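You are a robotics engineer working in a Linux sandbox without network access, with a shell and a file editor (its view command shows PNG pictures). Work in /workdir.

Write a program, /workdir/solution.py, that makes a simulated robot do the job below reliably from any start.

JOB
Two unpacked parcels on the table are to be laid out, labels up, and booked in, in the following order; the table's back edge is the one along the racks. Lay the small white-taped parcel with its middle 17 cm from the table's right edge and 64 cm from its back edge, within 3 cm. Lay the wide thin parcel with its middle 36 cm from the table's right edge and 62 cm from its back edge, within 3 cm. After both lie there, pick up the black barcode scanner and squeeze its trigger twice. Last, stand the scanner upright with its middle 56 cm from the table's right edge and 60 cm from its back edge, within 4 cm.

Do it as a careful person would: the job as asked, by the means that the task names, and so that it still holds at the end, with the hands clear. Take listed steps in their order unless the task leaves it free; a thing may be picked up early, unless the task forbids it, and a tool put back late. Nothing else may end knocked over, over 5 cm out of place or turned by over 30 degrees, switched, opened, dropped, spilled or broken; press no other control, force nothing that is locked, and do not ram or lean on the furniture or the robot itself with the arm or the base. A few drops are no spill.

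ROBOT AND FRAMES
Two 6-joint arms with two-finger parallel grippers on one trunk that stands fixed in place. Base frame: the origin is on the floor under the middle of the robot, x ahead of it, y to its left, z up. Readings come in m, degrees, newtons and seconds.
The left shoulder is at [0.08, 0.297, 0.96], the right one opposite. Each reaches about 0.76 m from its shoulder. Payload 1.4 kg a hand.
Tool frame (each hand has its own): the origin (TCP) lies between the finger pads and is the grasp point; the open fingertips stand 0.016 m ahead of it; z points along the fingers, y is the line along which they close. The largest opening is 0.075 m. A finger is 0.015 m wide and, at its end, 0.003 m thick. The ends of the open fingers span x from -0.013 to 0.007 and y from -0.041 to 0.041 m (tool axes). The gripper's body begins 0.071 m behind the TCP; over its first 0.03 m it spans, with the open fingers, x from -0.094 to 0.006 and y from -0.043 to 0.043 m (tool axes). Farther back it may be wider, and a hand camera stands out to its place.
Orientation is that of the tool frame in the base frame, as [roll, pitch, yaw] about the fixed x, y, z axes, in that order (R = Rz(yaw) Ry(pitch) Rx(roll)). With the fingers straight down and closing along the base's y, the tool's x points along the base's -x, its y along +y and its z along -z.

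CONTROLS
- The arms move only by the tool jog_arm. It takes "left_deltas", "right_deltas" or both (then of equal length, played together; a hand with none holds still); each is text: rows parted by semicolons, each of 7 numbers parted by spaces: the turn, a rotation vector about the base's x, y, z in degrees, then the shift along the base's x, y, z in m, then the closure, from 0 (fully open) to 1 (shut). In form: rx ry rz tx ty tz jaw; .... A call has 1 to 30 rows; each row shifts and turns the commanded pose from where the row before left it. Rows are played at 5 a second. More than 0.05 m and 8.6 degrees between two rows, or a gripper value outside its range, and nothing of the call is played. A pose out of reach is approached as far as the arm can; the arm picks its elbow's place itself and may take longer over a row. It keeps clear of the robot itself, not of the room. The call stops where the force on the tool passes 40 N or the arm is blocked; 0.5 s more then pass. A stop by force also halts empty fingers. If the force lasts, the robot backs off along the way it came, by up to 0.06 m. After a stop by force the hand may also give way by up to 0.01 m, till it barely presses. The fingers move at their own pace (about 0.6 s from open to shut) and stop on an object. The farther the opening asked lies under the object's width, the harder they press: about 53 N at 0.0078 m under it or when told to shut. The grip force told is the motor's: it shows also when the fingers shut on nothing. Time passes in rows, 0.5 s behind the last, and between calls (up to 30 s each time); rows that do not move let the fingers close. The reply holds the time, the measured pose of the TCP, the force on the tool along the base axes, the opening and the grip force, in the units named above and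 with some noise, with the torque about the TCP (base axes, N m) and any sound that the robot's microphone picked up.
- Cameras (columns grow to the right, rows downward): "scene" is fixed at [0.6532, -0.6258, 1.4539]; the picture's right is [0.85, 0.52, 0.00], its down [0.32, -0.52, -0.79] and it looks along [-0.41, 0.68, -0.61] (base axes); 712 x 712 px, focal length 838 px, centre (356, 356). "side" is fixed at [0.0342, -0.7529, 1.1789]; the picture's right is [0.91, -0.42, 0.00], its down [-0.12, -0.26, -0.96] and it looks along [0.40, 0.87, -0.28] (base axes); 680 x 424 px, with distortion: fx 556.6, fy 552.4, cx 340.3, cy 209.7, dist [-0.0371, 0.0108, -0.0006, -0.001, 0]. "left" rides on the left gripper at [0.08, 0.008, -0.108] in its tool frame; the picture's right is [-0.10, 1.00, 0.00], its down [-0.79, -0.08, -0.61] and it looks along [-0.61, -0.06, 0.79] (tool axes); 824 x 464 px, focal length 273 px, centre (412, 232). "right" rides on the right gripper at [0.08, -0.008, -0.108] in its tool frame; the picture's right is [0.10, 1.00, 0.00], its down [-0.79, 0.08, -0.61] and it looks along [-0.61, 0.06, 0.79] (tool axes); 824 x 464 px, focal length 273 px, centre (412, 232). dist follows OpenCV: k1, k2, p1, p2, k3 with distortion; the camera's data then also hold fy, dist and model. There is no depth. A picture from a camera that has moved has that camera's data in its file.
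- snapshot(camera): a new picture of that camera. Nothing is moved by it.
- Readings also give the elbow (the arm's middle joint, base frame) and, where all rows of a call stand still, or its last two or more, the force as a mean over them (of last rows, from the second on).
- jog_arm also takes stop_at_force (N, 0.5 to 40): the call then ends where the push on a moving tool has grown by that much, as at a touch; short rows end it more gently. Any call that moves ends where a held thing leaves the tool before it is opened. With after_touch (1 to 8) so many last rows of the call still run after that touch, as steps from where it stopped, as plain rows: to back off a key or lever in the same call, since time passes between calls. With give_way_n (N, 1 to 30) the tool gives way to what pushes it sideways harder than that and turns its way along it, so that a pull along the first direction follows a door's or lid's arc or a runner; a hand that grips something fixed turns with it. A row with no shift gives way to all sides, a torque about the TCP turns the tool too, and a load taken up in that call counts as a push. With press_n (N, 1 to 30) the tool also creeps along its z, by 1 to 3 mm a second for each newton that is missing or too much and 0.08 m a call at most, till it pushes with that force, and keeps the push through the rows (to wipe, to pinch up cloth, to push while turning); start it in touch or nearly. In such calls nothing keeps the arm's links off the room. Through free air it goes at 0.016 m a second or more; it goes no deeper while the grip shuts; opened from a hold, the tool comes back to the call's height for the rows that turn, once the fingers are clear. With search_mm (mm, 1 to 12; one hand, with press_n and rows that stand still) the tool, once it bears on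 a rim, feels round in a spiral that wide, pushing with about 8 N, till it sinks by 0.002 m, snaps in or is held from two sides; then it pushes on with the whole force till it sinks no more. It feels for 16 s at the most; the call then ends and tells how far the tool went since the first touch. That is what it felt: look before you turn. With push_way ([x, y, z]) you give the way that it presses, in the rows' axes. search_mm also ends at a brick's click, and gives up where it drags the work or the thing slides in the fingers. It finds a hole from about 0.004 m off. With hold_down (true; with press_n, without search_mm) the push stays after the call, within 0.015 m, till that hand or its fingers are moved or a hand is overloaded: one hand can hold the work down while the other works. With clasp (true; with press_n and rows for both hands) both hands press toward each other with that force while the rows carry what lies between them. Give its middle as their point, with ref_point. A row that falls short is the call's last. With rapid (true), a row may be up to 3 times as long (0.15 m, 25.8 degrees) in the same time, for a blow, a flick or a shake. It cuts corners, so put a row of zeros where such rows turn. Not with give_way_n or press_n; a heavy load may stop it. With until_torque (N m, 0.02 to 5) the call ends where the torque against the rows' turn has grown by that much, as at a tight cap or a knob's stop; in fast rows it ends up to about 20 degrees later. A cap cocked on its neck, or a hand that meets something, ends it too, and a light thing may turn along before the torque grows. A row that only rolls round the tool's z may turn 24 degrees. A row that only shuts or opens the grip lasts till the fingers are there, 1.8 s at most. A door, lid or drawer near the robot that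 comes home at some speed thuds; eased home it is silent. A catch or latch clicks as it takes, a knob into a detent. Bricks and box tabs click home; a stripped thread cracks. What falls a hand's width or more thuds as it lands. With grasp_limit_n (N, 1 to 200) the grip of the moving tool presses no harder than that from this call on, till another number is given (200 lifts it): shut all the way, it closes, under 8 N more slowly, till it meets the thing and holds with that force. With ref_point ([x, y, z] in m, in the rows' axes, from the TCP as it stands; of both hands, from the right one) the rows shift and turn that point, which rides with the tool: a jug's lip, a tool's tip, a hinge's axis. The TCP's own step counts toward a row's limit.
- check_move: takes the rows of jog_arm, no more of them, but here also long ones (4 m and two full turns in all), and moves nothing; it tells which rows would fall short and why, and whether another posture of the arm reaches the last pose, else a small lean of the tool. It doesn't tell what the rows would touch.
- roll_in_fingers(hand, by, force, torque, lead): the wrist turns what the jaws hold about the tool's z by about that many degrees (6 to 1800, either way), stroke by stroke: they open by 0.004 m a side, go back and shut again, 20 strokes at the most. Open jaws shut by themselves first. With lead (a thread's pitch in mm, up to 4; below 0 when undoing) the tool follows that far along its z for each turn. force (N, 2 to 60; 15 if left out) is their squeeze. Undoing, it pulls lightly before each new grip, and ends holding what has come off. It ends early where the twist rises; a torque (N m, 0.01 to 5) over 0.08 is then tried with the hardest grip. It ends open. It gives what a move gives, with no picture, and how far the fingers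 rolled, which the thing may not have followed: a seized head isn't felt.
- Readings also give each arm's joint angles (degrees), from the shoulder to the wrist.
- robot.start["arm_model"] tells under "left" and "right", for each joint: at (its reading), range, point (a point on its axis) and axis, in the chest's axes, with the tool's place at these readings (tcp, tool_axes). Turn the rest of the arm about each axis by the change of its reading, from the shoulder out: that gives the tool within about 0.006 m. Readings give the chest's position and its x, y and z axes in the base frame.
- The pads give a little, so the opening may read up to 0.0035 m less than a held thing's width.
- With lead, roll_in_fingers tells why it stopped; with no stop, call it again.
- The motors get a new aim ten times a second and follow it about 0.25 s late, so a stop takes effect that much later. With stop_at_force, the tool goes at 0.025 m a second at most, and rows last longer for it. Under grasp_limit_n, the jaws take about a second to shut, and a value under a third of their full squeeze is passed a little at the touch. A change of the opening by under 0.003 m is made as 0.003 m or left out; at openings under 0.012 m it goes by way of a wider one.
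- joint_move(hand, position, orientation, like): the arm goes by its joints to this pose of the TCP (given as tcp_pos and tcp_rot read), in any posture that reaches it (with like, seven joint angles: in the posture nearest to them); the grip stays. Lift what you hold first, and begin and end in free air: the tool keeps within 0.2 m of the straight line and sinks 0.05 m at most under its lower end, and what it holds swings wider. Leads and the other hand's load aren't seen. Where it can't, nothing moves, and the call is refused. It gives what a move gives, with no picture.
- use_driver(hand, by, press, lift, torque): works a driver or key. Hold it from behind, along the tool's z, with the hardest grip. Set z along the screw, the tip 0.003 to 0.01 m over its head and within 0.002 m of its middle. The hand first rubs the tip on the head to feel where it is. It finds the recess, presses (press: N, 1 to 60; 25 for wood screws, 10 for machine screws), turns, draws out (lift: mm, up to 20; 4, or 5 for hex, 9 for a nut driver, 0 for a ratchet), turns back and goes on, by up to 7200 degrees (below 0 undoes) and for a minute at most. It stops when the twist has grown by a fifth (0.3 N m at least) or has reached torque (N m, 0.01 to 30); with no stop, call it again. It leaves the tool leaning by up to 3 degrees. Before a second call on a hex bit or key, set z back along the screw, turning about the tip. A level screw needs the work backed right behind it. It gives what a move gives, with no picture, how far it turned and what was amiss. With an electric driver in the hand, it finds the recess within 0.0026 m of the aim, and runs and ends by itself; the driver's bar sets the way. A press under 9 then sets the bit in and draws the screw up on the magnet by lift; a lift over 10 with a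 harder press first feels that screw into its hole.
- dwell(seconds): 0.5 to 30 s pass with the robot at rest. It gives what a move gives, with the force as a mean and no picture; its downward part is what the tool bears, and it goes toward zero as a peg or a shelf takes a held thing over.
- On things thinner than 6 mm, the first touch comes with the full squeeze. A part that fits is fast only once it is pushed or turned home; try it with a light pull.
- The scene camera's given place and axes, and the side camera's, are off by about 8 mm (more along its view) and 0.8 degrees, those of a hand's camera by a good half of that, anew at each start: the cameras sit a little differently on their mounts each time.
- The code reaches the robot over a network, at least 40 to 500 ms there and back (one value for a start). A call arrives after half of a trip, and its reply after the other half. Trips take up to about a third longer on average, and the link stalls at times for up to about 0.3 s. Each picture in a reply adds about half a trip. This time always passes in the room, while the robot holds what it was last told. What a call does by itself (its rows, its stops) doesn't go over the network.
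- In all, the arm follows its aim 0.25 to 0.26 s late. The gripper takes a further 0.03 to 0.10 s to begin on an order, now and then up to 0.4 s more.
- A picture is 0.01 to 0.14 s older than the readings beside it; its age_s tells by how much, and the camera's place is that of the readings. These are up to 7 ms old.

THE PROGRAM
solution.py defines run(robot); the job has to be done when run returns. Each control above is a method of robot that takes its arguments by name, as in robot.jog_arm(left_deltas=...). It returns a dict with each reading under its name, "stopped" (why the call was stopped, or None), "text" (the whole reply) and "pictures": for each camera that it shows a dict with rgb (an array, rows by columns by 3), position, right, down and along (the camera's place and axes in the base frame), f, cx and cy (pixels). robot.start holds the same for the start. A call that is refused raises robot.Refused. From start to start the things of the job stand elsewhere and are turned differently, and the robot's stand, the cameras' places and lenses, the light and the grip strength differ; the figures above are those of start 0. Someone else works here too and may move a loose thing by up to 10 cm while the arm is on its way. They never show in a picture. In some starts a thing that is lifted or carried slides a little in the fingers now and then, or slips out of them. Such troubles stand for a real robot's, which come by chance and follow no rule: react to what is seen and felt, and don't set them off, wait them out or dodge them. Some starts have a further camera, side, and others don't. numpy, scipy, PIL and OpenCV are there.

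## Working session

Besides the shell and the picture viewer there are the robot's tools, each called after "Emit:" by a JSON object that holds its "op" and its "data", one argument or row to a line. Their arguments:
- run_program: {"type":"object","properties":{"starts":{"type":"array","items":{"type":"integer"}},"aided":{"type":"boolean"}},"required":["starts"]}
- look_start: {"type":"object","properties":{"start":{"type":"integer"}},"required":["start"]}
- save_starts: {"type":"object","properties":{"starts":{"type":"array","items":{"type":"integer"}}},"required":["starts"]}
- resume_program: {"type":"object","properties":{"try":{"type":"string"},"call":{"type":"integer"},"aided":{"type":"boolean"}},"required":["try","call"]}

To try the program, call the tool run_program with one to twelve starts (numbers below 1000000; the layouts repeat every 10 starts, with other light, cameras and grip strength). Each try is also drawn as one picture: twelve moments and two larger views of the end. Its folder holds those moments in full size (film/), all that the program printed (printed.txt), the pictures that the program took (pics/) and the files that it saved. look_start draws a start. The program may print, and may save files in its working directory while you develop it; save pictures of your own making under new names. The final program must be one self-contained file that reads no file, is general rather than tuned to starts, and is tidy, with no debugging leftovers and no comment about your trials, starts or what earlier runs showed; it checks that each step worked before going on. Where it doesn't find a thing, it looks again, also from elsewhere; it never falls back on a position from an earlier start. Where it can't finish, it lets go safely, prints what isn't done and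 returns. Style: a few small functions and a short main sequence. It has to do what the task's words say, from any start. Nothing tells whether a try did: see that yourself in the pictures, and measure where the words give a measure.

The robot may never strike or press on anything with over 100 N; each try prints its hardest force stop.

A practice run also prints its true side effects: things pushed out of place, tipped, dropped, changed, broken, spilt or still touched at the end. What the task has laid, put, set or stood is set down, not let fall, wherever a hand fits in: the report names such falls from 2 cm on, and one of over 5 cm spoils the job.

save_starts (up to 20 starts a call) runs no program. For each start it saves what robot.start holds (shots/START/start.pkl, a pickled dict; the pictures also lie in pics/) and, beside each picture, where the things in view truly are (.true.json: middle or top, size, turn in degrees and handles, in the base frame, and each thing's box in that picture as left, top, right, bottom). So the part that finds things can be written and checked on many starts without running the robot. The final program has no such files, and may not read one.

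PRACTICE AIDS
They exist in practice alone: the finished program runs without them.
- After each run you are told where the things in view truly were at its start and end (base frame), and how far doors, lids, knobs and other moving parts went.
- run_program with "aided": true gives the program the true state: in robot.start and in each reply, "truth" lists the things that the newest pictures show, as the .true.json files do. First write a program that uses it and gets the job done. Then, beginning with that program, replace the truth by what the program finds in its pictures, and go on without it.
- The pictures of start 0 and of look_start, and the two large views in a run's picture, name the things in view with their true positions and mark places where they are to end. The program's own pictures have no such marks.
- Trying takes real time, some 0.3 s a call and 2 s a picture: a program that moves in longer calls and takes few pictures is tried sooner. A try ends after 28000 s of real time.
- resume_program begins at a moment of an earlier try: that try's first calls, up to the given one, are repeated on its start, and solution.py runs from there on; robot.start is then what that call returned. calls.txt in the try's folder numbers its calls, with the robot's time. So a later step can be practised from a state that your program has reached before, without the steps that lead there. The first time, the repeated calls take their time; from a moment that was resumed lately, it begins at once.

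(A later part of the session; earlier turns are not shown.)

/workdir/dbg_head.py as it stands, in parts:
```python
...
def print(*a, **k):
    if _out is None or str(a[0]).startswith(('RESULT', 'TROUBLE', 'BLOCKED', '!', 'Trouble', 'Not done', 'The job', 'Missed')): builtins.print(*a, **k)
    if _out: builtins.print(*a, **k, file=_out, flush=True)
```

Emit:
{"op": "run_program", "data": {
  "starts": [3325,220,3326,400,401,402,403,404,405,406,407,408]
}}

```text
start 3325: the program ran to its end; ended at 367 s after 177 calls; force stops 0; side effects: none; picture: runs/029_start3325/film.png
truly, at the start (base frame, m): slim white-taped parcel middle [0.456, -0.145, 0.777], turned 0.0 degrees; sorting table middle [0.774, 0.17, 0.375], turned -90.0 degrees; thin flat parcel middle [0.556, 0.11, 0.772], turned 0.0 degrees; barcode scanner middle [0.518, 0.32, 0.846], turned -171.0 degrees; barcode scanner trigger middle [0.513, 0.353, 0.875], turned to -0.0 degrees (shut 0.0, open 12.0)
truly, at the end (base frame, m): slim white-taped parcel middle [0.547, -0.283, 0.777], turned -1.0 degrees; sorting table middle [0.774, 0.17, 0.375], turned -90.0 degrees; thin flat parcel middle [0.561, -0.107, 0.772], turned -2.0 degrees; barcode scanner middle [0.578, 0.095, 0.846], turned 69.0 degrees; barcode scanner trigger middle [0.61, 0.083, 0.875], turned to -0.0 degrees (shut 0.0, open 12.0)
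truly, parts that move: barcode scanner trigger turns from 0 (shut) to 12 (open) degrees: -0 at the start, -0 to 12 on the way, -0 at the end
Squeezed the trigger.
Squeezed the trigger.
The job is done.

start 220: the program ran to its end; ended at 326 s after 153 calls; force stops 0; side effects: none; picture: runs/029_start220/film.png
truly, at the start (base frame, m): slim white-taped parcel middle [0.489, 0.018, 0.777], turned 0.0 degrees; sorting table middle [0.674, 0.27, 0.375], turned -90.0 degrees; thin flat parcel middle [0.434, 0.138, 0.772], turned 0.0 degrees; barcode scanner middle [0.449, 0.277, 0.846], turned -79.0 degrees; barcode scanner trigger middle [0.416, 0.27, 0.875], turned to -0.0 degrees (shut 0.0, open 12.0)
truly, at the end (base frame, m): slim white-taped parcel middle [0.449, -0.198, 0.777], turned -1.0 degrees; sorting table middle [0.674, 0.27, 0.375], turned -90.0 degrees; thin flat parcel middle [0.465, -0.012, 0.772], turned 0.0 degrees; barcode scanner middle [0.483, 0.19, 0.846], turned -100.0 degrees; barcode scanner trigger middle [0.45, 0.196, 0.875], turned to -0.0 degrees (shut 0.0, open 12.0)
truly, parts that move: barcode scanner trigger turns from 0 (shut) to 12 (open) degrees: -0 at the start, -0 to 12 on the way, -0 at the end
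Squeezed the trigger.
Squeezed the trigger.
The job is done.

start 3326: the program ran to its end; ended at 330 s after 181 calls; force stops 0; side effects: none; picture: runs/029_start3326/film.png
truly, at the start (base frame, m): slim white-taped parcel middle [0.514, -0.131, 0.777], turned 0.0 degrees; sorting table middle [0.674, 0.22, 0.375], turned -90.0 degrees; thin flat parcel middle [0.486, 0.039, 0.772], turned 0.0 degrees; barcode scanner middle [0.488, 0.39, 0.846], turned 20.0 degrees; barcode scanner trigger middle [0.499, 0.358, 0.875], turned to -0.0 degrees (shut 0.0, open 12.0)
truly, at the end (base frame, m): slim white-taped parcel middle [0.448, -0.247, 0.777], turned 0.0 degrees; sorting table middle [0.674, 0.22, 0.375], turned -90.0 degrees; thin flat parcel middle [0.462, -0.061, 0.772], turned 0.0 degrees; barcode scanner middle [0.483, 0.136, 0.846], turned 69.0 degrees; barcode scanner trigger middle [0.514, 0.124, 0.875], turned to -0.0 degrees (shut 0.0, open 12.0)
truly, parts that move: barcode scanner trigger turns from 0 (shut) to 12 (open) degrees: -0 at the start, -0 to 12 on the way, -0 at the end
Squeezed the trigger.
Squeezed the trigger.
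The job is done.

start 400: the program ran to its end; ended at 348 s after 176 calls; force stops 0; side effects: none; picture: runs/029_start400/film.png
truly, at the start (base frame, m): slim white-taped parcel middle [0.489, 0.018, 0.777], turned 0.0 degrees; sorting table middle [0.674, 0.27, 0.375], turned -90.0 degrees; thin flat parcel middle [0.434, 0.138, 0.772], turned 0.0 degrees; barcode scanner middle [0.449, 0.277, 0.846], turned -79.0 degrees; barcode scanner trigger middle [0.416, 0.27, 0.875], turned to -0.0 degrees (shut 0.0, open 12.0)
truly, at the end (base frame, m): slim white-taped parcel middle [0.45, -0.188, 0.777], turned 0.0 degrees; sorting table middle [0.674, 0.27, 0.375], turned -90.0 degrees; thin flat parcel middle [0.463, 0.0, 0.772], turned 6.0 degrees; barcode scanner middle [0.482, 0.194, 0.846], turned -101.0 degrees; barcode scanner trigger middle [0.45, 0.201, 0.875], turned to -0.0 degrees (shut 0.0, open 12.0)
truly, parts that move: barcode scanner trigger turns from 0 (shut) to 12 (open) degrees: -0 at the start, -0 to 12 on the way, -0 at the end
Squeezed the trigger.
Squeezed the trigger.
The job is done.

start 401: the program ran to its end; ended at 296 s after 139 calls; force stops 0; side effects: none; picture: runs/029_start401/film.png
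truly, at the start (base frame, m): slim white-taped parcel middle [0.403, -0.161, 0.777], turned 0.0 degrees; sorting table middle [0.724, 0.22, 0.375], turned -90.0 degrees; thin flat parcel middle [0.432, 0.045, 0.772], turned 0.0 degrees; barcode scanner middle [0.452, 0.193, 0.846], turned -173.0 degrees; barcode scanner trigger middle [0.448, 0.226, 0.875], turned to -0.0 degrees (shut 0.0, open 12.0)
truly, at the end (base frame, m): slim white-taped parcel middle [0.501, -0.238, 0.777], turned 0.0 degrees; sorting table middle [0.724, 0.22, 0.375], turned -90.0 degrees; thin flat parcel middle [0.516, -0.056, 0.772], turned -1.0 degrees; barcode scanner middle [0.538, 0.143, 0.846], turned -110.0 degrees; barcode scanner trigger middle [0.507, 0.155, 0.875], turned to -0.0 degrees (shut 0.0, open 12.0)
truly, parts that move: barcode scanner trigger turns from 0 (shut) to 12 (open) degrees: -0 at the start, -0 to 12 on the way, -0 at the end
Squeezed the trigger.
Squeezed the trigger.
The job is done.

start 402: the program ran to its end; ended at 360 s after 172 calls; force stops 0; side effects: none; picture: runs/029_start402/film.png
truly, at the start (base frame, m): slim white-taped parcel middle [0.485, -0.134, 0.777], turned 0.0 degrees; sorting table middle [0.774, 0.22, 0.375], turned -90.0 degrees; thin flat parcel middle [0.551, 0.136, 0.772], turned 0.0 degrees; barcode scanner middle [0.634, 0.361, 0.846], turned -71.0 degrees; barcode scanner trigger middle [0.602, 0.35, 0.875], turned to -0.0 degrees (shut 0.0, open 12.0)
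truly, at the end (base frame, m): slim white-taped parcel middle [0.54, -0.244, 0.777], turned -1.0 degrees; sorting table middle [0.774, 0.22, 0.375], turned -90.0 degrees; thin flat parcel middle [0.56, -0.056, 0.772], turned -1.0 degrees; barcode scanner middle [0.582, 0.143, 0.846], turned -110.0 degrees; barcode scanner trigger middle [0.55, 0.154, 0.875], turned to -0.0 degrees (shut 0.0, open 12.0)
truly, parts that move: barcode scanner trigger turns from 0 (shut) to 12 (open) degrees: -0 at the start, -0 to 12 on the way, -0 at the end
Squeezed the trigger.
Squeezed the trigger.
The job is done.

start 403: the program ran to its end; ended at 430 s after 209 calls; force stops 0; side effects: none; picture: runs/029_start403/film.png
truly, at the start (base frame, m): slim white-taped parcel middle [0.548, -0.072, 0.777], turned 0.0 degrees; sorting table middle [0.774, 0.22, 0.375], turned -90.0 degrees; thin flat parcel middle [0.46, 0.068, 0.772], turned 0.0 degrees; barcode scanner middle [0.555, 0.222, 0.846], turned -177.0 degrees; barcode scanner trigger middle [0.554, 0.255, 0.875], turned to -0.0 degrees (shut 0.0, open 12.0)
truly, at the end (base frame, m): slim white-taped parcel middle [0.547, -0.237, 0.777], turned -1.0 degrees; sorting table middle [0.774, 0.22, 0.375], turned -90.0 degrees; thin flat parcel middle [0.559, -0.055, 0.772], turned 0.0 degrees; barcode scanner middle [0.584, 0.139, 0.846], turned 71.0 degrees; barcode scanner trigger middle [0.616, 0.128, 0.875], turned to -0.0 degrees (shut 0.0, open 12.0)
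truly, parts that move: barcode scanner trigger turns from 0 (shut) to 12 (open) degrees: -0 at the start, -0 to 12 on the way, -0 at the end
Squeezed the trigger.
Squeezed the trigger.
The job is done.

start 404: the program ran to its end; ended at 373 s after 169 calls; force stops 0; side effects: none; picture: runs/029_start404/film.png
truly, at the start (base frame, m): slim white-taped parcel middle [0.342, 0.032, 0.777], turned 0.0 degrees; sorting table middle [0.674, 0.22, 0.375], turned -90.0 degrees; thin flat parcel middle [0.45, 0.159, 0.772], turned 0.0 degrees; barcode scanner middle [0.494, 0.279, 0.846], turned 95.0 degrees; barcode scanner trigger middle [0.527, 0.282, 0.875], turned to -0.0 degrees (shut 0.0, open 12.0)
truly, at the end (base frame, m): slim white-taped parcel middle [0.452, -0.25, 0.777], turned -1.0 degrees; sorting table middle [0.674, 0.22, 0.375], turned -90.0 degrees; thin flat parcel middle [0.465, -0.052, 0.772], turned 0.0 degrees; barcode scanner middle [0.482, 0.144, 0.846], turned 71.0 degrees; barcode scanner trigger middle [0.513, 0.133, 0.875], turned to -0.0 degrees (shut 0.0, open 12.0)
truly, parts that move: barcode scanner trigger turns from 0 (shut) to 12 (open) degrees: -0 at the start, -0 to 12 on the way, -0 at the end
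Squeezed the trigger.
Squeezed the trigger.
The job is done.

start 405: the program ran to its end; ended at 380 s after 177 calls; force stops 0; side effects: none; picture: runs/029_start405/film.png
truly, at the start (base frame, m): slim white-taped parcel middle [0.456, -0.145, 0.777], turned 0.0 degrees; sorting table middle [0.774, 0.17, 0.375], turned -90.0 degrees; thin flat parcel middle [0.556, 0.11, 0.772], turned 0.0 degrees; barcode scanner middle [0.518, 0.32, 0.846], turned -171.0 degrees; barcode scanner trigger middle [0.513, 0.353, 0.875], turned to -0.0 degrees (shut 0.0, open 12.0)
truly, at the end (base frame, m): slim white-taped parcel middle [0.544, -0.282, 0.777], turned -1.0 degrees; sorting table middle [0.774, 0.17, 0.375], turned -90.0 degrees; thin flat parcel middle [0.562, -0.1, 0.772], turned 0.0 degrees; barcode scanner middle [0.582, 0.097, 0.846], turned 60.0 degrees; barcode scanner trigger middle [0.611, 0.08, 0.875], turned to -0.0 degrees (shut 0.0, open 12.0)
truly, parts that move: barcode scanner trigger turns from 0 (shut) to 12 (open) degrees: -0 at the start, -0 to 12 on the way, -0 at the end
Squeezed the trigger.
Squeezed the trigger.
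The job is done.

start 406: the program ran to its end; ended at 317 s after 161 calls; force stops 0; side effects: none; picture: runs/029_start406/film.png
truly, at the start (base frame, m): slim white-taped parcel middle [0.514, -0.131, 0.777], turned 0.0 degrees; sorting table middle [0.674, 0.22, 0.375], turned -90.0 degrees; thin flat parcel middle [0.486, 0.039, 0.772], turned 0.0 degrees; barcode scanner middle [0.488, 0.39, 0.846], turned 20.0 degrees; barcode scanner trigger middle [0.499, 0.358, 0.875], turned to -0.0 degrees (shut 0.0, open 12.0)
truly, at the end (base frame, m): slim white-taped parcel middle [0.447, -0.256, 0.777], turned -1.0 degrees; sorting table middle [0.674, 0.22, 0.375], turned -90.0 degrees; thin flat parcel middle [0.462, -0.063, 0.772], turned -1.0 degrees; barcode scanner middle [0.482, 0.142, 0.846], turned 71.0 degrees; barcode scanner trigger middle [0.514, 0.131, 0.875], turned to -0.0 degrees (shut 0.0, open 12.0)
truly, parts that move: barcode scanner trigger turns from 0 (shut) to 12 (open) degrees: -0 at the start, -0 to 12 on the way, -0 at the end
Squeezed the trigger.
Squeezed the trigger.
The job is done.

start 407: the program ran to its end; ended at 393 s after 181 calls; force stops 0; side effects: none; picture: runs/029_start407/film.png
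truly, at the start (base frame, m): slim white-taped parcel middle [0.472, 0.011, 0.777], turned 0.0 degrees; sorting table middle [0.724, 0.22, 0.375], turned -90.0 degrees; thin flat parcel middle [0.544, 0.16, 0.772], turned 0.0 degrees; barcode scanner middle [0.504, 0.288, 0.846], turned 86.0 degrees; barcode scanner trigger middle [0.537, 0.285, 0.875], turned to -0.0 degrees (shut 0.0, open 12.0)
truly, at the end (base frame, m): slim white-taped parcel middle [0.494, -0.243, 0.777], turned -2.0 degrees; sorting table middle [0.724, 0.22, 0.375], turned -90.0 degrees; thin flat parcel middle [0.511, -0.057, 0.772], turned 4.0 degrees; barcode scanner middle [0.534, 0.144, 0.846], turned 70.0 degrees; barcode scanner trigger middle [0.566, 0.132, 0.875], turned to -0.0 degrees (shut 0.0, open 12.0)
truly, parts that move: barcode scanner trigger turns from 0 (shut) to 12 (open) degrees: -0 at the start, -0 to 12 on the way, -0 at the end
Squeezed the trigger.
Squeezed the trigger.
The job is done.

start 408: the program ran to its end; ended at 355 s after 150 calls; force stops 0; side effects: none; picture: runs/029_start408/film.png
truly, at the start (base frame, m): slim white-taped parcel middle [0.506, -0.173, 0.777], turned 0.0 degrees; sorting table middle [0.724, 0.17, 0.375], turned -90.0 degrees; thin flat parcel middle [0.43, 0.091, 0.772], turned 0.0 degrees; barcode scanner middle [0.385, 0.253, 0.846], turned 48.0 degrees; barcode scanner trigger middle [0.41, 0.231, 0.875], turned to -0.0 degrees (shut 0.0, open 12.0)
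truly, at the end (base frame, m): slim white-taped parcel middle [0.494, -0.302, 0.777], turned 3.0 degrees; sorting table middle [0.724, 0.17, 0.375], turned -90.0 degrees; thin flat parcel middle [0.512, -0.1, 0.772], turned 2.0 degrees; barcode scanner middle [0.531, 0.095, 0.846], turned 59.0 degrees; barcode scanner trigger middle [0.56, 0.078, 0.875], turned to -0.0 degrees (shut 0.0, open 12.0)
truly, parts that move: barcode scanner trigger turns from 0 (shut) to 12 (open) degrees: -0 at the start, -0 to 12 on the way, -0 at the end
Squeezed the trigger.
Squeezed the trigger.
The job is done.
```

View /workdir/runs/029_start3325/film.png

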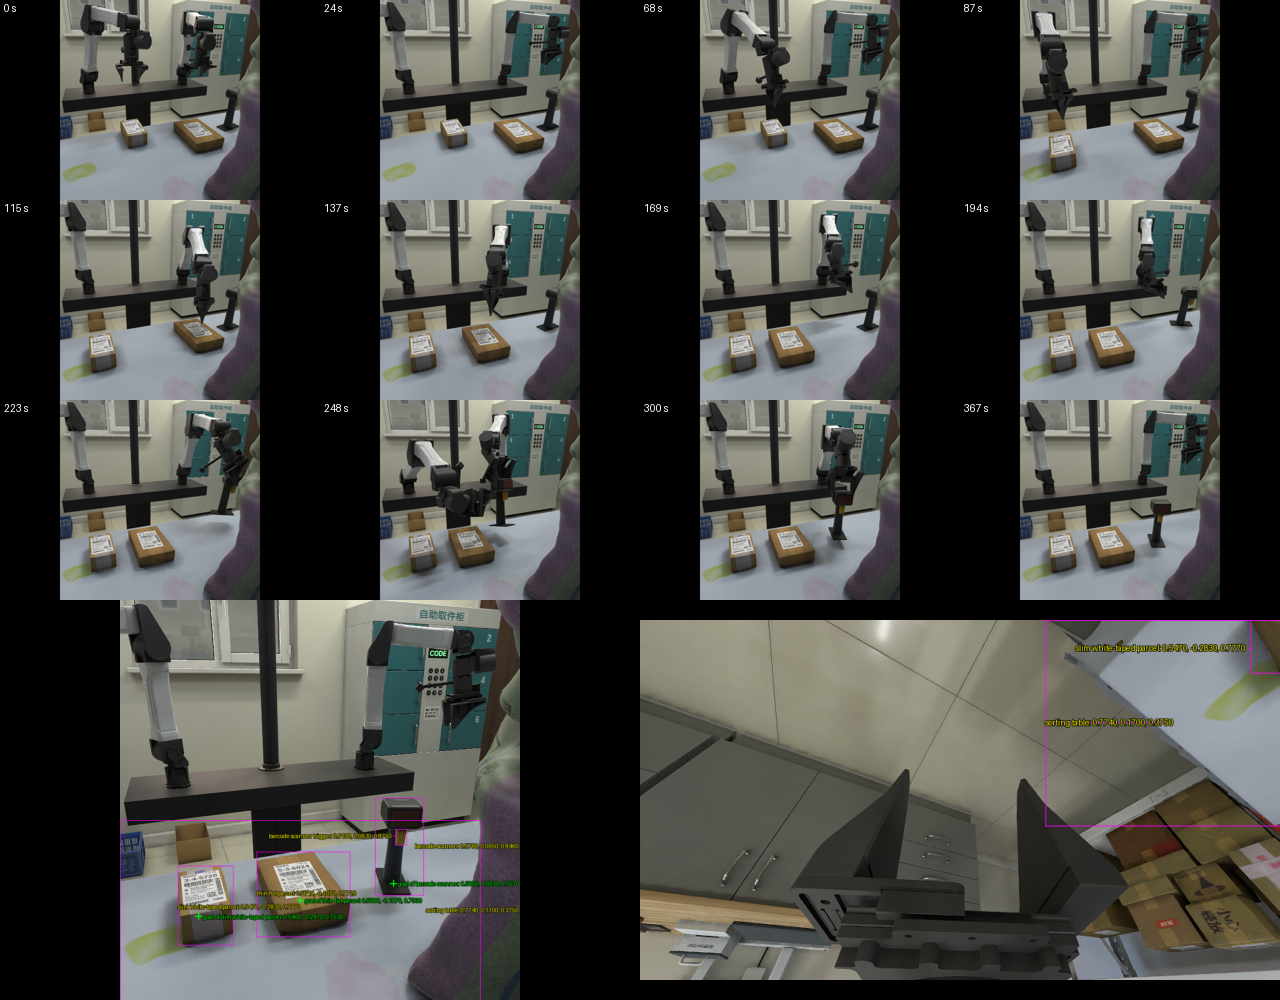

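Emit:
{"op": "run_program", "data": {
  "starts": [5009,5010,5011,5012,5013,5014,5015,5016,5017,5018,5019,5025]
}}

```text
start 5009: the program ran to its end; ended at 396 s after 194 calls; force stops 0; side effects: none; picture: runs/030_start5009/film.png
truly, at the start (base frame, m): slim white-taped parcel middle [0.369, -0.039, 0.777], turned 0.0 degrees; sorting table middle [0.674, 0.22, 0.375], turned -90.0 degrees; thin flat parcel middle [0.362, 0.089, 0.772], turned 0.0 degrees; barcode scanner middle [0.448, 0.437, 0.846], turned 18.0 degrees; barcode scanner trigger middle [0.458, 0.405, 0.875], turned to -0.0 degrees (shut 0.0, open 12.0)
truly, at the end (base frame, m): slim white-taped parcel middle [0.447, -0.244, 0.777], turned -4.0 degrees; sorting table middle [0.674, 0.22, 0.375], turned -90.0 degrees; thin flat parcel middle [0.463, -0.049, 0.772], turned 0.0 degrees; barcode scanner middle [0.479, 0.141, 0.846], turned 70.0 degrees; barcode scanner trigger middle [0.511, 0.13, 0.875], turned to -0.0 degrees (shut 0.0, open 12.0)
truly, parts that move: barcode scanner trigger turns from 0 (shut) to 12 (open) degrees: -0 at the start, -0 to 12 on the way, -0 at the end
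Squeezed the trigger.
Squeezed the trigger.
The job is done.

start 5010: the program ran to its end; ended at 338 s after 162 calls; force stops 0; side effects: none; picture: runs/030_start5010/film.png
truly, at the start (base frame, m): slim white-taped parcel middle [0.489, 0.018, 0.777], turned 0.0 degrees; sorting table middle [0.674, 0.27, 0.375], turned -90.0 degrees; thin flat parcel middle [0.434, 0.138, 0.772], turned 0.0 degrees; barcode scanner middle [0.449, 0.277, 0.846], turned -79.0 degrees; barcode scanner trigger middle [0.416, 0.27, 0.875], turned to -0.0 degrees (shut 0.0, open 12.0)
truly, at the end (base frame, m): slim white-taped parcel middle [0.445, -0.2, 0.777], turned -1.0 degrees; sorting table middle [0.674, 0.27, 0.375], turned -90.0 degrees; thin flat parcel middle [0.465, -0.011, 0.772], turned -1.0 degrees; barcode scanner middle [0.48, 0.192, 0.846], turned -101.0 degrees; barcode scanner trigger middle [0.447, 0.198, 0.875], turned to -0.0 degrees (shut 0.0, open 12.0)
truly, parts that move: barcode scanner trigger turns from 0 (shut) to 12 (open) degrees: -0 at the start, -0 to 12 on the way, -0 at the end
Squeezed the trigger.
Squeezed the trigger.
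The job is done.

start 5011: the program ran to its end; ended at 333 s after 169 calls; force stops 0; side effects: none; picture: runs/030_start5011/film.png
truly, at the start (base frame, m): slim white-taped parcel middle [0.403, -0.161, 0.777], turned 0.0 degrees; sorting table middle [0.724, 0.22, 0.375], turned -90.0 degrees; thin flat parcel middle [0.432, 0.045, 0.772], turned 0.0 degrees; barcode scanner middle [0.452, 0.193, 0.846], turned -173.0 degrees; barcode scanner trigger middle [0.448, 0.226, 0.875], turned to -0.0 degrees (shut 0.0, open 12.0)
truly, at the end (base frame, m): slim white-taped parcel middle [0.496, -0.246, 0.777], turned -1.0 degrees; sorting table middle [0.724, 0.22, 0.375], turned -90.0 degrees; thin flat parcel middle [0.508, -0.048, 0.772], turned -1.0 degrees; barcode scanner middle [0.53, 0.144, 0.846], turned -110.0 degrees; barcode scanner trigger middle [0.499, 0.155, 0.875], turned to -0.0 degrees (shut 0.0, open 12.0)
truly, parts that move: barcode scanner trigger turns from 0 (shut) to 12 (open) degrees: -0 at the start, -0 to 12 on the way, -0 at the end
Squeezed the trigger.
Squeezed the trigger.
The job is done.

start 5012: the program ran to its end; ended at 391 s after 195 calls; force stops 1, the hardest at 40 N; side effects: none; picture: runs/030_start5012/film.png
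truly, at the start (base frame, m): slim white-taped parcel middle [0.485, -0.134, 0.777], turned 0.0 degrees; sorting table middle [0.774, 0.22, 0.375], turned -90.0 degrees; thin flat parcel middle [0.551, 0.136, 0.772], turned 0.0 degrees; barcode scanner middle [0.634, 0.361, 0.846], turned -71.0 degrees; barcode scanner trigger middle [0.602, 0.35, 0.875], turned to -0.0 degrees (shut 0.0, open 12.0)
truly, at the end (base frame, m): slim white-taped parcel middle [0.548, -0.253, 0.777], turned -1.0 degrees; sorting table middle [0.774, 0.22, 0.375], turned -90.0 degrees; thin flat parcel middle [0.56, -0.064, 0.772], turned -1.0 degrees; barcode scanner middle [0.579, 0.138, 0.846], turned -111.0 degrees; barcode scanner trigger middle [0.547, 0.15, 0.875], turned to -0.0 degrees (shut 0.0, open 12.0)
truly, parts that move: barcode scanner trigger turns from 0 (shut) to 12 (open) degrees: -0 at the start, -0 to 12 on the way, -0 at the end
Squeezed the trigger.
Squeezed the trigger.
The job is done.

start 5013: the program ran to its end; ended at 393 s after 200 calls; force stops 0; side effects: none; picture: runs/030_start5013/film.png
truly, at the start (base frame, m): slim white-taped parcel middle [0.548, -0.072, 0.777], turned 0.0 degrees; sorting table middle [0.774, 0.22, 0.375], turned -90.0 degrees; thin flat parcel middle [0.46, 0.068, 0.772], turned 0.0 degrees; barcode scanner middle [0.555, 0.222, 0.846], turned -178.0 degrees; barcode scanner trigger middle [0.554, 0.255, 0.875], turned to -0.0 degrees (shut 0.0, open 12.0)
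truly, at the end (base frame, m): slim white-taped parcel middle [0.546, -0.249, 0.777], turned -1.0 degrees; sorting table middle [0.774, 0.22, 0.375], turned -90.0 degrees; thin flat parcel middle [0.561, -0.049, 0.772], turned 0.0 degrees; barcode scanner middle [0.577, 0.143, 0.846], turned -110.0 degrees; barcode scanner trigger middle [0.546, 0.154, 0.875], turned to -0.0 degrees (shut 0.0, open 12.0)
truly, parts that move: barcode scanner trigger turns from 0 (shut) to 12 (open) degrees: -0 at the start, -0 to 12 on the way, -0 at the end
Squeezed the trigger.
Squeezed the trigger.
The job is done.

start 5014: the program ran to its end; ended at 368 s after 168 calls; force stops 0; side effects: none; picture: runs/030_start5014/film.png
truly, at the start (base frame, m): slim white-taped parcel middle [0.342, 0.032, 0.777], turned 0.0 degrees; sorting table middle [0.674, 0.22, 0.375], turned -90.0 degrees; thin flat parcel middle [0.45, 0.159, 0.772], turned 0.0 degrees; barcode scanner middle [0.494, 0.279, 0.846], turned 95.0 degrees; barcode scanner trigger middle [0.527, 0.282, 0.875], turned to -0.0 degrees (shut 0.0, open 12.0)
truly, at the end (base frame, m): slim white-taped parcel middle [0.45, -0.25, 0.777], turned -1.0 degrees; sorting table middle [0.674, 0.22, 0.375], turned -90.0 degrees; thin flat parcel middle [0.465, -0.051, 0.772], turned 1.0 degrees; barcode scanner middle [0.481, 0.144, 0.846], turned 70.0 degrees; barcode scanner trigger middle [0.513, 0.133, 0.875], turned to -0.0 degrees (shut 0.0, open 12.0)
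truly, parts that move: barcode scanner trigger turns from 0 (shut) to 12 (open) degrees: -0 at the start, -0 to 12 on the way, -0 at the end
Squeezed the trigger.
Squeezed the trigger.
The job is done.

start 5015: the program ran to its end; ended at 377 s after 176 calls; force stops 0; side effects: none; picture: runs/030_start5015/film.png
truly, at the start (base frame, m): slim white-taped parcel middle [0.456, -0.145, 0.777], turned 0.0 degrees; sorting table middle [0.774, 0.17, 0.375], turned -90.0 degrees; thin flat parcel middle [0.556, 0.11, 0.772], turned 0.0 degrees; barcode scanner middle [0.518, 0.32, 0.846], turned -171.0 degrees; barcode scanner trigger middle [0.513, 0.353, 0.875], turned to -0.0 degrees (shut 0.0, open 12.0)
truly, at the end (base frame, m): slim white-taped parcel middle [0.544, -0.282, 0.777], turned -1.0 degrees; sorting table middle [0.774, 0.17, 0.375], turned -90.0 degrees; thin flat parcel middle [0.562, -0.11, 0.772], turned -1.0 degrees; barcode scanner middle [0.579, 0.096, 0.846], turned 70.0 degrees; barcode scanner trigger middle [0.611, 0.085, 0.875], turned to -0.0 degrees (shut 0.0, open 12.0)
truly, parts that move: barcode scanner trigger turns from 0 (shut) to 12 (open) degrees: -0 at the start, -0 to 12 on the way, -0 at the end
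Squeezed the trigger.
Squeezed the trigger.
The job is done.

start 5016: the program ran to its end; ended at 301 s after 156 calls; force stops 0; side effects: none; picture: runs/030_start5016/film.png
truly, at the start (base frame, m): slim white-taped parcel middle [0.514, -0.131, 0.777], turned 0.0 degrees; sorting table middle [0.674, 0.22, 0.375], turned -90.0 degrees; thin flat parcel middle [0.486, 0.039, 0.772], turned 0.0 degrees; barcode scanner middle [0.488, 0.39, 0.846], turned 20.0 degrees; barcode scanner trigger middle [0.499, 0.358, 0.875], turned to -0.0 degrees (shut 0.0, open 12.0); woven sack middle [0.786, 0.252, 1.113]
truly, at the end (base frame, m): slim white-taped parcel middle [0.447, -0.248, 0.777], turned -1.0 degrees; sorting table middle [0.674, 0.22, 0.375], turned -90.0 degrees; thin flat parcel middle [0.462, -0.057, 0.772], turned 0.0 degrees; barcode scanner middle [0.482, 0.146, 0.846], turned 70.0 degrees; barcode scanner trigger middle [0.513, 0.134, 0.875], turned to -0.0 degrees (shut 0.0, open 12.0)
truly, parts that move: barcode scanner trigger turns from 0 (shut) to 12 (open) degrees: -0 at the start, -0 to 12 on the way, -0 at the end
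Squeezed the trigger.
Squeezed the trigger.
The job is done.

start 5017: the program ran to its end; ended at 347 s after 169 calls; force stops 0; side effects: none; picture: runs/030_start5017/film.png
truly, at the start (base frame, m): slim white-taped parcel middle [0.472, 0.011, 0.777], turned 0.0 degrees; sorting table middle [0.724, 0.22, 0.375], turned -90.0 degrees; thin flat parcel middle [0.544, 0.16, 0.772], turned 0.0 degrees; barcode scanner middle [0.504, 0.288, 0.846], turned 86.0 degrees; barcode scanner trigger middle [0.537, 0.285, 0.875], turned to -0.0 degrees (shut 0.0, open 12.0)
truly, at the end (base frame, m): slim white-taped parcel middle [0.5, -0.24, 0.777], turned -1.0 degrees; sorting table middle [0.724, 0.22, 0.375], turned -90.0 degrees; thin flat parcel middle [0.516, -0.041, 0.772], turned 9.0 degrees; barcode scanner middle [0.533, 0.145, 0.846], turned 70.0 degrees; barcode scanner trigger middle [0.565, 0.134, 0.875], turned to -0.0 degrees (shut 0.0, open 12.0)
truly, parts that move: barcode scanner trigger turns from 0 (shut) to 12 (open) degrees: -0 at the start, -0 to 12 on the way, -0 at the end
Squeezed the trigger.
Squeezed the trigger.
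The job is done.

start 5018: the program ran to its end; ended at 356 s after 172 calls; force stops 0; side effects: none; picture: runs/030_start5018/film.png
truly, at the start (base frame, m): slim white-taped parcel middle [0.506, -0.173, 0.777], turned 0.0 degrees; sorting table middle [0.724, 0.17, 0.375], turned -90.0 degrees; thin flat parcel middle [0.43, 0.091, 0.772], turned 0.0 degrees; barcode scanner middle [0.385, 0.253, 0.846], turned 48.0 degrees; barcode scanner trigger middle [0.41, 0.231, 0.875], turned to -0.0 degrees (shut 0.0, open 12.0)
truly, at the end (base frame, m): slim white-taped parcel middle [0.502, -0.303, 0.777], turned -1.0 degrees; sorting table middle [0.724, 0.17, 0.375], turned -90.0 degrees; thin flat parcel middle [0.517, -0.106, 0.772], turned 0.0 degrees; barcode scanner middle [0.533, 0.094, 0.846], turned 70.0 degrees; barcode scanner trigger middle [0.565, 0.083, 0.875], turned to -0.0 degrees (shut 0.0, open 12.0)
truly, parts that move: barcode scanner trigger turns from 0 (shut) to 12 (open) degrees: -0 at the start, -0 to 12 on the way, -0 at the end
Squeezed the trigger.
Squeezed the trigger.
The job is done.

start 5019: the program ran to its end; ended at 426 s after 191 calls; force stops 0; side effects: none; picture: runs/030_start5019/film.png
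truly, at the start (base frame, m): slim white-taped parcel middle [0.369, -0.039, 0.777], turned 0.0 degrees; sorting table middle [0.674, 0.22, 0.375], turned -90.0 degrees; thin flat parcel middle [0.362, 0.089, 0.772], turned 0.0 degrees; barcode scanner middle [0.448, 0.437, 0.846], turned 18.0 degrees; barcode scanner trigger middle [0.458, 0.405, 0.875], turned to -0.0 degrees (shut 0.0, open 12.0)
truly, at the end (base frame, m): slim white-taped parcel middle [0.452, -0.249, 0.777], turned -2.0 degrees; sorting table middle [0.674, 0.22, 0.375], turned -90.0 degrees; thin flat parcel middle [0.464, -0.051, 0.772], turned -1.0 degrees; barcode scanner middle [0.482, 0.143, 0.846], turned 70.0 degrees; barcode scanner trigger middle [0.514, 0.131, 0.875], turned to -0.0 degrees (shut 0.0, open 12.0)
truly, parts that move: barcode scanner trigger turns from 0 (shut) to 12 (open) degrees: -0 at the start, -0 to 12 on the way, -0 at the end
Squeezed the trigger.
Squeezed the trigger.
The job is done.

start 5025: the program ran to its end; ended at 364 s after 193 calls; force stops 0; side effects: none; picture: runs/030_start5025/film.png
truly, at the start (base frame, m): slim white-taped parcel middle [0.456, -0.145, 0.777], turned 0.0 degrees; sorting table middle [0.774, 0.17, 0.375], turned -90.0 degrees; thin flat parcel middle [0.556, 0.11, 0.772], turned 0.0 degrees; barcode scanner middle [0.518, 0.32, 0.846], turned -171.0 degrees; barcode scanner trigger middle [0.513, 0.353, 0.875], turned to -0.0 degrees (shut 0.0, open 12.0)
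truly, at the end (base frame, m): slim white-taped parcel middle [0.54, -0.298, 0.777], turned -1.0 degrees; sorting table middle [0.774, 0.17, 0.375], turned -90.0 degrees; thin flat parcel middle [0.56, -0.109, 0.772], turned -1.0 degrees; barcode scanner middle [0.585, 0.092, 0.846], turned 71.0 degrees; barcode scanner trigger middle [0.617, 0.081, 0.875], turned to -0.0 degrees (shut 0.0, open 12.0)
truly, parts that move: barcode scanner trigger turns from 0 (shut) to 12 (open) degrees: -0 at the start, -0 to 12 on the way, -0 at the end
Squeezed the trigger.
Squeezed the trigger.
Trouble: the left hand is held up on its way
The job is done.
```

```bash
cd /workdir && head -5 runs/030_start5012/calls.txt | cut -c1-250; grep -n -i "stop" runs/030_start5012/calls.txt | cut -c1-300; echo; grep -n -i "stop" runs/030_start5025/calls.txt | cut -c1-300; ls runs/030_start5012/pics | tr '\n' ' '; echo; ls runs/030_start5025/pics | grep png | tr '\n' ' '
```

```text
1 1.4 s jog_arm
2 7.7 s jog_arm
3 8.7 s jog_arm
4 9.0 s snapshot
5 10.6 s jog_arm

000_left.json 000_left.png 000_right.json 000_right.png 000_scene.json 000_scene.png 000_side.json 000_side.png 005_left.json 005_left.png 010_right.json 010_right.png 016_scene.json 016_scene.png 023_left.json 023_left.png 024_right.json 024_right.png 032_scene.json 032_scene.png 033_right.json 033_right.png 036_scene.json 036_scene.png 037_right.json 037_right.png 047_scene.json 047_scene.png 048_right.json 048_right.png 058_scene.json 058_scene.png 059_left.json 059_left.png 062_scene.json 062_scene.png 063_left.json 063_left.png 073_scene.json 073_scene.png 074_left.json 074_left.png 077_scene.json 077_scene.png 078_left.json 078_left.png 080_scene.json 080_scene.png 081_left.json 081_left.png 089_scene.json 089_scene.png 090_left.json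 090_left.png 093_scene.json 093_scene.png 094_left.json 094_left.png 099_scene.json 099_scene.png 100_left.json 100_left.png 112_scene.json 112_scene.png 113_left.json 113_left.png 116_scene.json 116_scene.png 117_left.json 117_left.png 121_scene.json 121_scene.png 122_left.json 122_left.png 132_scene.json 132_scene.png 133_left.json 133_left.png 138_scene.json 138_scene.png 139_left.json 139_left.png 144_scene.json 144_scene.png 145_left.json 145_left.png 152_scene.json 152_scene.png 153_left.json 153_left.png 159_scene.json 159_scene.png 160_left.json 160_left.png 167_scene.json 167_scene.png 168_left.json 168_left.png 169_right.json 169_right.png 172_scene.json 172_scene.png 173_left.json 173_left.png 174_right.json 174_right.png 189_scene.json 189_scene.png 190_left.json 190_left.png 193_scene.json 193_scene.png 194_left.json 194_left.png 207_scene.json 207_scene.png 212_left.json 212_left.png 213_right.json 213_right.png 
000_left.png 000_right.png 000_scene.png 000_side.png 005_left.png 010_right.png 015_scene.png 023_left.png 024_right.png 032_scene.png 033_right.png 036_scene.png 037_right.png 049_scene.png 050_right.png 053_scene.png 054_right.png 058_scene.png 059_right.png 069_scene.png 070_right.png 079_scene.png 080_left.png 083_scene.png 084_left.png 093_scene.png 094_left.png 097_scene.png 098_left.png 101_scene.png 102_left.png 112_scene.png 113_left.png 116_scene.png 117_left.png 119_scene.png 120_left.png 122_scene.png 123_left.png 133_scene.png 134_left.png 140_scene.png 141_left.png 143_scene.png 144_left.png 149_scene.png 150_left.png 154_scene.png 155_left.png 160_scene.png 161_left.png 162_right.png 164_scene.png 165_left.png 166_right.png 180_scene.png 181_left.png 185_scene.png 186_left.png 204_scene.png 209_left.png 210_right.png 
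```

View /workdir/runs/030_start5012/film.png

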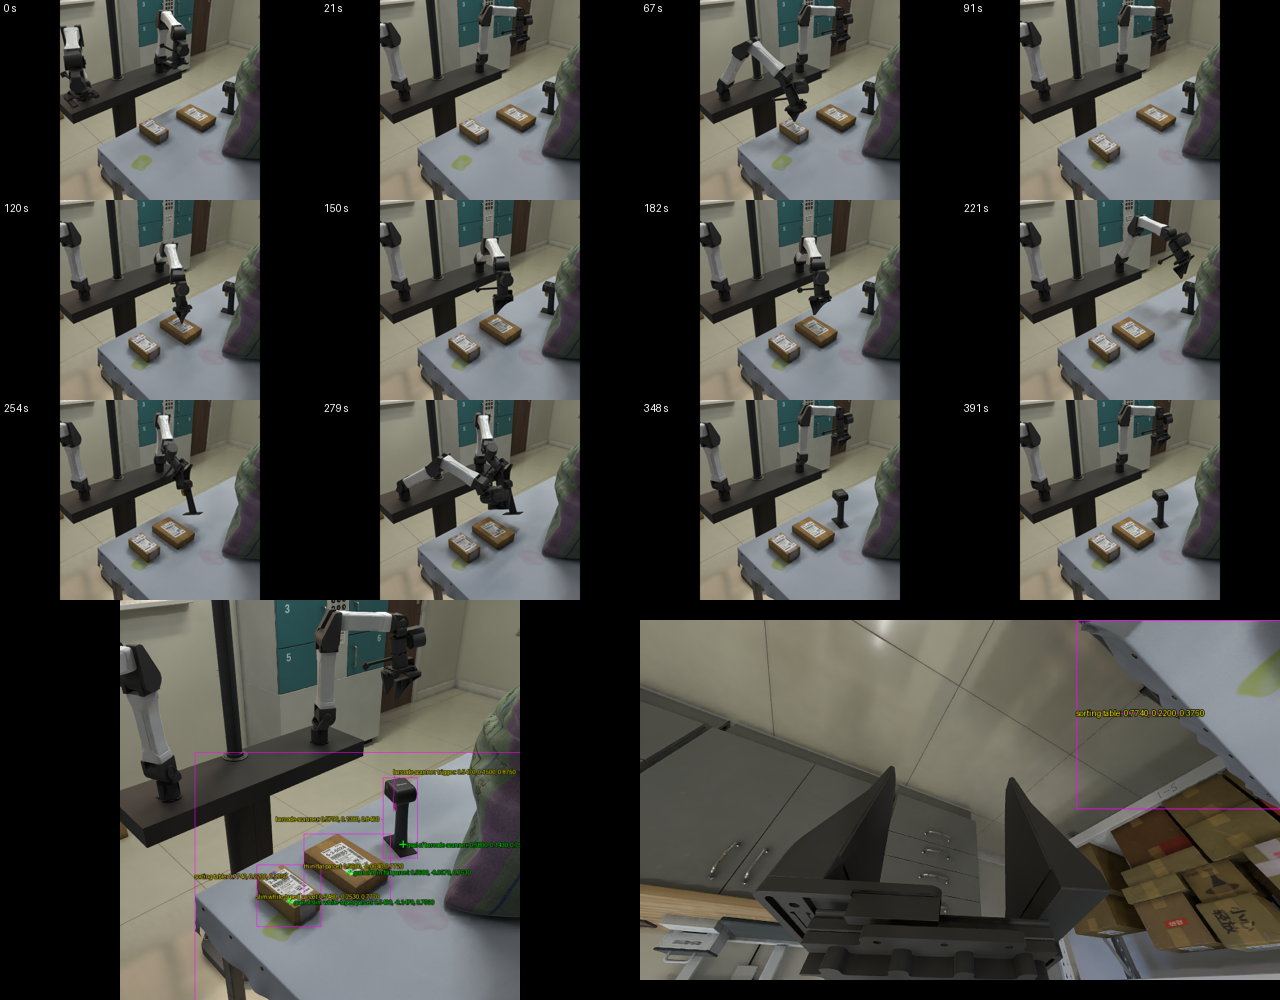

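View /workdir/runs/030_start5025/film.png

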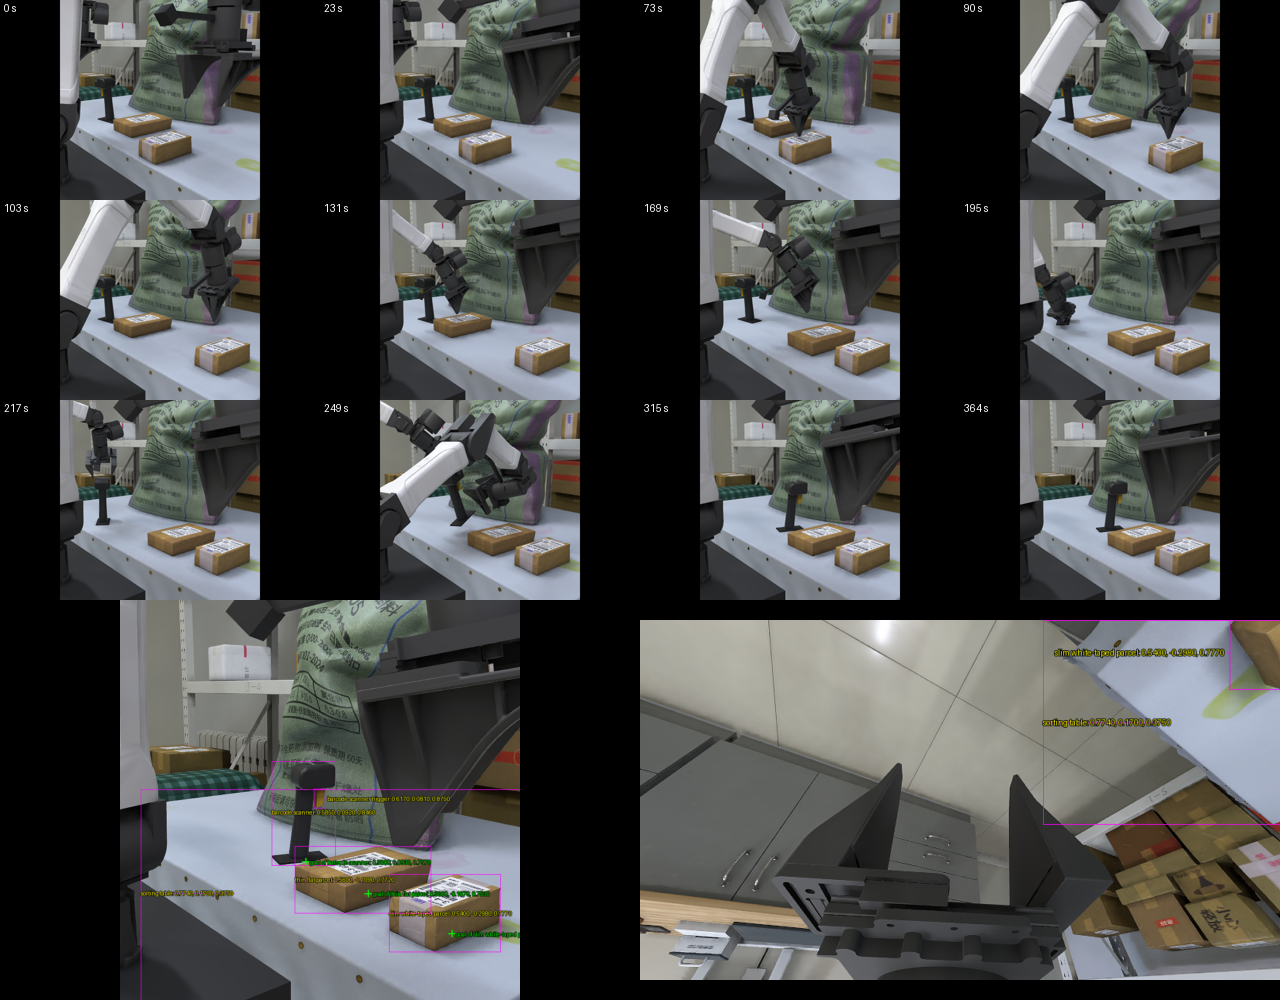

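```bash
cd /workdir && python3 - <<'E'
for run,a,b in (('030_start5012',25,195),('030_start5025',160,193)):
    L=[l.split() for l in open(f'runs/{run}/calls.txt')]
    print(run, ' '.join(f"{l[0]}:{l[3][0]}{float(l[1])-float(p[1]):.1f}" for p,l in zip(L,L[1:]) if a<=int(l[0])<=b))
E
cat x8.py | head -80; cat dbg_head.py | head -40; python3 -c "
import json
for c in ('scene','side'):
    print(json.load(open(f'/workdir/runs/030_start5025/pics/000_{c}.json')))
"
```

```text
030_start5012 25:s0.3 26:s0.5 27:j3.1 28:j1.0 29:s0.3 30:s0.5 31:j1.8 32:j3.6 33:j3.7 34:j2.4 35:j1.2 36:j1.0 37:j1.8 38:s0.3 39:s0.5 40:j8.0 41:j1.0 42:j1.0 43:j2.4 44:j6.9 45:j1.7 46:j1.1 47:s0.3 48:s0.5 49:j2.8 50:j1.1 51:s0.3 52:s0.5 53:j1.6 54:j3.6 55:j4.1 56:j2.4 57:j1.2 58:j1.2 59:j1.7 60:s0.3 61:s0.4 62:j4.9 63:j1.1 64:s0.3 65:s0.5 66:j2.9 67:s0.4 68:s0.5 69:j1.7 70:j3.7 71:j2.0 72:j1.2 73:j1.2 74:j1.9 75:s0.3 76:s0.4 77:j4.4 78:j1.0 79:s0.3 80:s0.6 81:j3.2 82:j1.0 83:j1.0 84:j1.1 85:s0.3 86:s0.5 87:j2.0 88:j1.0 89:j1.2 90:j1.1 91:j3.5 92:j2.4 93:j2.4 94:j1.2 95:j1.0 96:j1.7 97:s0.3 98:s0.5 99:j4.0 100:j1.1 101:s0.2 102:s0.5 103:j3.2 104:j1.0 105:j1.1 106:s0.3 107:s0.5 108:j1.9 109:j1.1 110:j3.4 111:j1.8 112:j2.4 113:j1.2 114:j1.1 115:j1.6 116:s0.3 117:s0.5 118:j2.8 119:j6.9 120:j1.2 121:s0.3 122:s0.5 123:j4.2 124:j1.0 125:j1.1 126:j1.0 127:s0.3 128:s0.5 129:j4.0 130:j1.0 131:j2.6 132:j2.6 133:j1.3 134:s0.3 135:s0.5 136:j7.7 137:j3.6 138:j1.0 139:j2.3 140:s0.3 141:s0.5 142:j7.4 143:j6.1 144:j1.0 145:j1.0 146:j1.1 147:s0.2 148:s0.5 149:s0.5 150:j2.8 151:j1.2 152:s0.3 153:s0.5 154:s0.6 155:j2.8 156:j1.0 157:j1.0 158:j1.0 159:j3.9 160:j2.0 161:j3.8 162:j2.0 163:j2.9 164:j6.9 165:j5.4 166:j1.1 167:s0.3 168:s0.5 169:j6.9 170:j1.0 171:s0.3 172:s0.5 173:j2.4 174:j1.1 175:j1.4 176:j2.9 177:j2.2 178:j3.2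 179:j1.2 180:j6.7 181:j1.0 182:j1.2 183:j1.1 184:s0.3 185:j5.0 186:j1.0 187:j4.9 188:j1.1 189:s0.2 190:s0.6 191:j22.5 192:j1.0 193:j1.0 194:j4.9 195:j1.0
030_start5025 160:s0.1 161:s0.2 162:j7.3 163:j1.0 164:j0.9 165:s0.0 166:s0.2 167:j2.0 168:j0.9 169:j1.2 170:j0.8 171:j2.8 172:j1.8 173:j3.0 174:j1.1 175:j0.8 176:j6.7 177:j2.0 178:j0.8 179:j1.0 180:j0.8 181:j1.1 182:j0.8 183:s0.0 184:j5.0 185:j0.8 186:j4.5 187:j0.8 188:s0.1 189:s0.2 190:j25.3 191:j0.8 192:j4.7 193:j0.8

def _wrap(owner, name, after=None, before=None):
    old = owner[name] if isinstance(owner, dict) else getattr(owner, name)
    def new(*a, **k):
        if before: before(*a, **k)
        r = old(*a, **k)
        if after: after(r, *a, **k)
        return r
    new.__name__ = name
    owner.__setitem__(name, new) if isinstance(owner, dict) else setattr(owner, name, new)
_B = []
_G = globals()
_wrap(Bench, '__init__', after=lambda r, b, robot: _B.append(b))
_wrap(Bench, 'recognise', after=lambda r, b, views: print('SURVEY', r, errors(b)))
_wrap(Bench, 'look', after=lambda r, b, *arms: print('   look', [t.name[:5] for t in r], [err6(a) for a in arms], errors(b)))
_wrap(_G, 'draw', before=lambda arm, pose, shift, push: print('STROKE', arm.side, shift[:2], 'tilt', np.degrees(np.arccos(-pose[2, 2])).round(), np.degrees(arm.q).round(), [t.place[:2] for t in _B[0].things]))
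_wrap(_G, 'swing_round', before=lambda b: print('SWING'))
_wrap(_G, 'pick_up', after=lambda r, b, g: print('LIFTED', b.left.opening, np.degrees(b.left.q).round()))
_wrap(_G, 'pinch', after=lambda r, a: print('PINCH', r, _W[-2], np.degrees(a.q).round()))
_wrap(_G, 'set_down', before=lambda a: print('DOWN', a.held.pose[:3, 3], a.held.pose[:3, 2]))
_wrap(Arm, 'play', after=lambda r, a, *x, **k: r or print('BLOCKED', a.side, a.robot.last['stopped'], [l for l in a.robot.last['text'].splitlines() if 'reach' in l]))
_W = []
_wrap(Arm, 'grip', after=lambda r, a, *x, **k: _W.append((a.opening, a.robot.last[a.side + '_grasp_force'])))
_wrap(Bench, 'approach', after=lambda r, b, arm, thing, *a: r or print('! approach broke off', thing.name[:5], b.robot.last['time']))
_run = run
def run(robot):
    robot = Spy(robot)
    try: _run(robot)
    finally: pickle.dump(robot.log, open('log.pkl', 'wb')); print('calls', robot.n, 'time', robot.last['time'])


import pickle, time
np.set_printoptions(precision=4, suppress=True, linewidth=200)
NAMES = {'wide': 'thin flat parcel', 'small': 'slim white-taped parcel', 'scanner': 'barcode scanner', 'table': 'sorting table'}
class Spy:
    def __init__(s, robot):
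        s._r = robot; s.start = robot.start; s.Refused = robot.Refused; s.T = {}; s.log = []; s.last = robot.start; s.n = 0; s.note(robot.start)
    def note(s, rep):
        s.T.update({o['name']: o for o in rep.get('truth', [])})
    def __getattr__(s, name):
        def call(**k):
            rep = getattr(s._r, name)(**k); s.note(rep); s.n += 1
            if name == 'snapshot': s.log.append((s.n, k['camera'], rep['pictures'][k['camera']], {a: b for a, b in s.last.items() if a not in ('pictures', 'arm_model')}, dict(s.T)))
            else: s.last = rep
            return rep
        return call
def errors(b):
    T = b.robot.T; out = []
    for k, nm in NAMES.items():
        th = getattr(b, k)
        if nm not in T or th.pose is None: continue
        o = T[nm]; e = (np.degrees(heading(th.pose[:3, 0])) - (o['yaw'] - 90 if k in ('scanner', 'table') else o['yaw']) + 180) % 360 - 180
        if k != 'scanner': e = (e + 90) % 180 - 90
        out.append(f"{k} {((th.place[:2] - o['centre'][:2]) * 1000).round().astype(int)} {e:.1f}")
    return ' | '.join(out)
def err6(a):
    return f"{np.degrees(a.flaws[:6]).round(1)}{(a.flaws[6:] * 1000).round().astype(int)} e{length(a.error[:3, 3]) * 1000:.0f}/{np.degrees(length(turn_vector(a.error[:3, :3]))):.1f}"
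def overlay(b, views, name, things=None):
    ims = []
    for v in views:
        im = np.uint8(np.clip(np.exp(v.logs) - 10, 0, 255))[:, :, ::-1].copy()
        im[cv2.morphologyEx(np.uint8(v.arms), cv2.MORPH_GRADIENT, np.ones((2, 2))) > 0] = (255, 200, 0)
        for th in things or [b.table, *b.things]:
            if th.pose is None: continue
            for u in v.pixels(v.outline(th)[0]):
                if np.abs(u).max() < 2000: cv2.circle(im, tuple(np.int32(u.round())), 1, (0, 0, 255), -1)
        ims.append(cv2.resize(im, None, fx=464 / im.shape[0], fy=464 / im.shape[0], interpolation=cv2.INTER_AREA))
    cv2.imwrite(name, np.hstack(ims))
import builtins
{'position': [-0.0679, -0.7455, 1.0864], 'right': [0.7734, -0.6339, 0.0], 'down': [-0.1201, -0.1465, -0.9819], 'along': [0.6224, 0.7594, -0.1894], 'f': 978.1, 'cx': 356.0, 'cy': 356.0, 'age_s': 0.112}
{'position': [-0.5111, 0.632, 1.3802], 'right': [-0.5397, -0.8418, 0.0], 'down': [-0.2992, 0.1918, -0.9347], 'along': [0.7869, -0.5045, -0.3554], 'f': 556.6, 'cx': 340.3, 'cy': 209.7, 'fy': 552.4, 'dist': [-0.0371, 0.0108, -0.0006, -0.001, 0], 'model': 'radial', 'age_s': 0.093}
```

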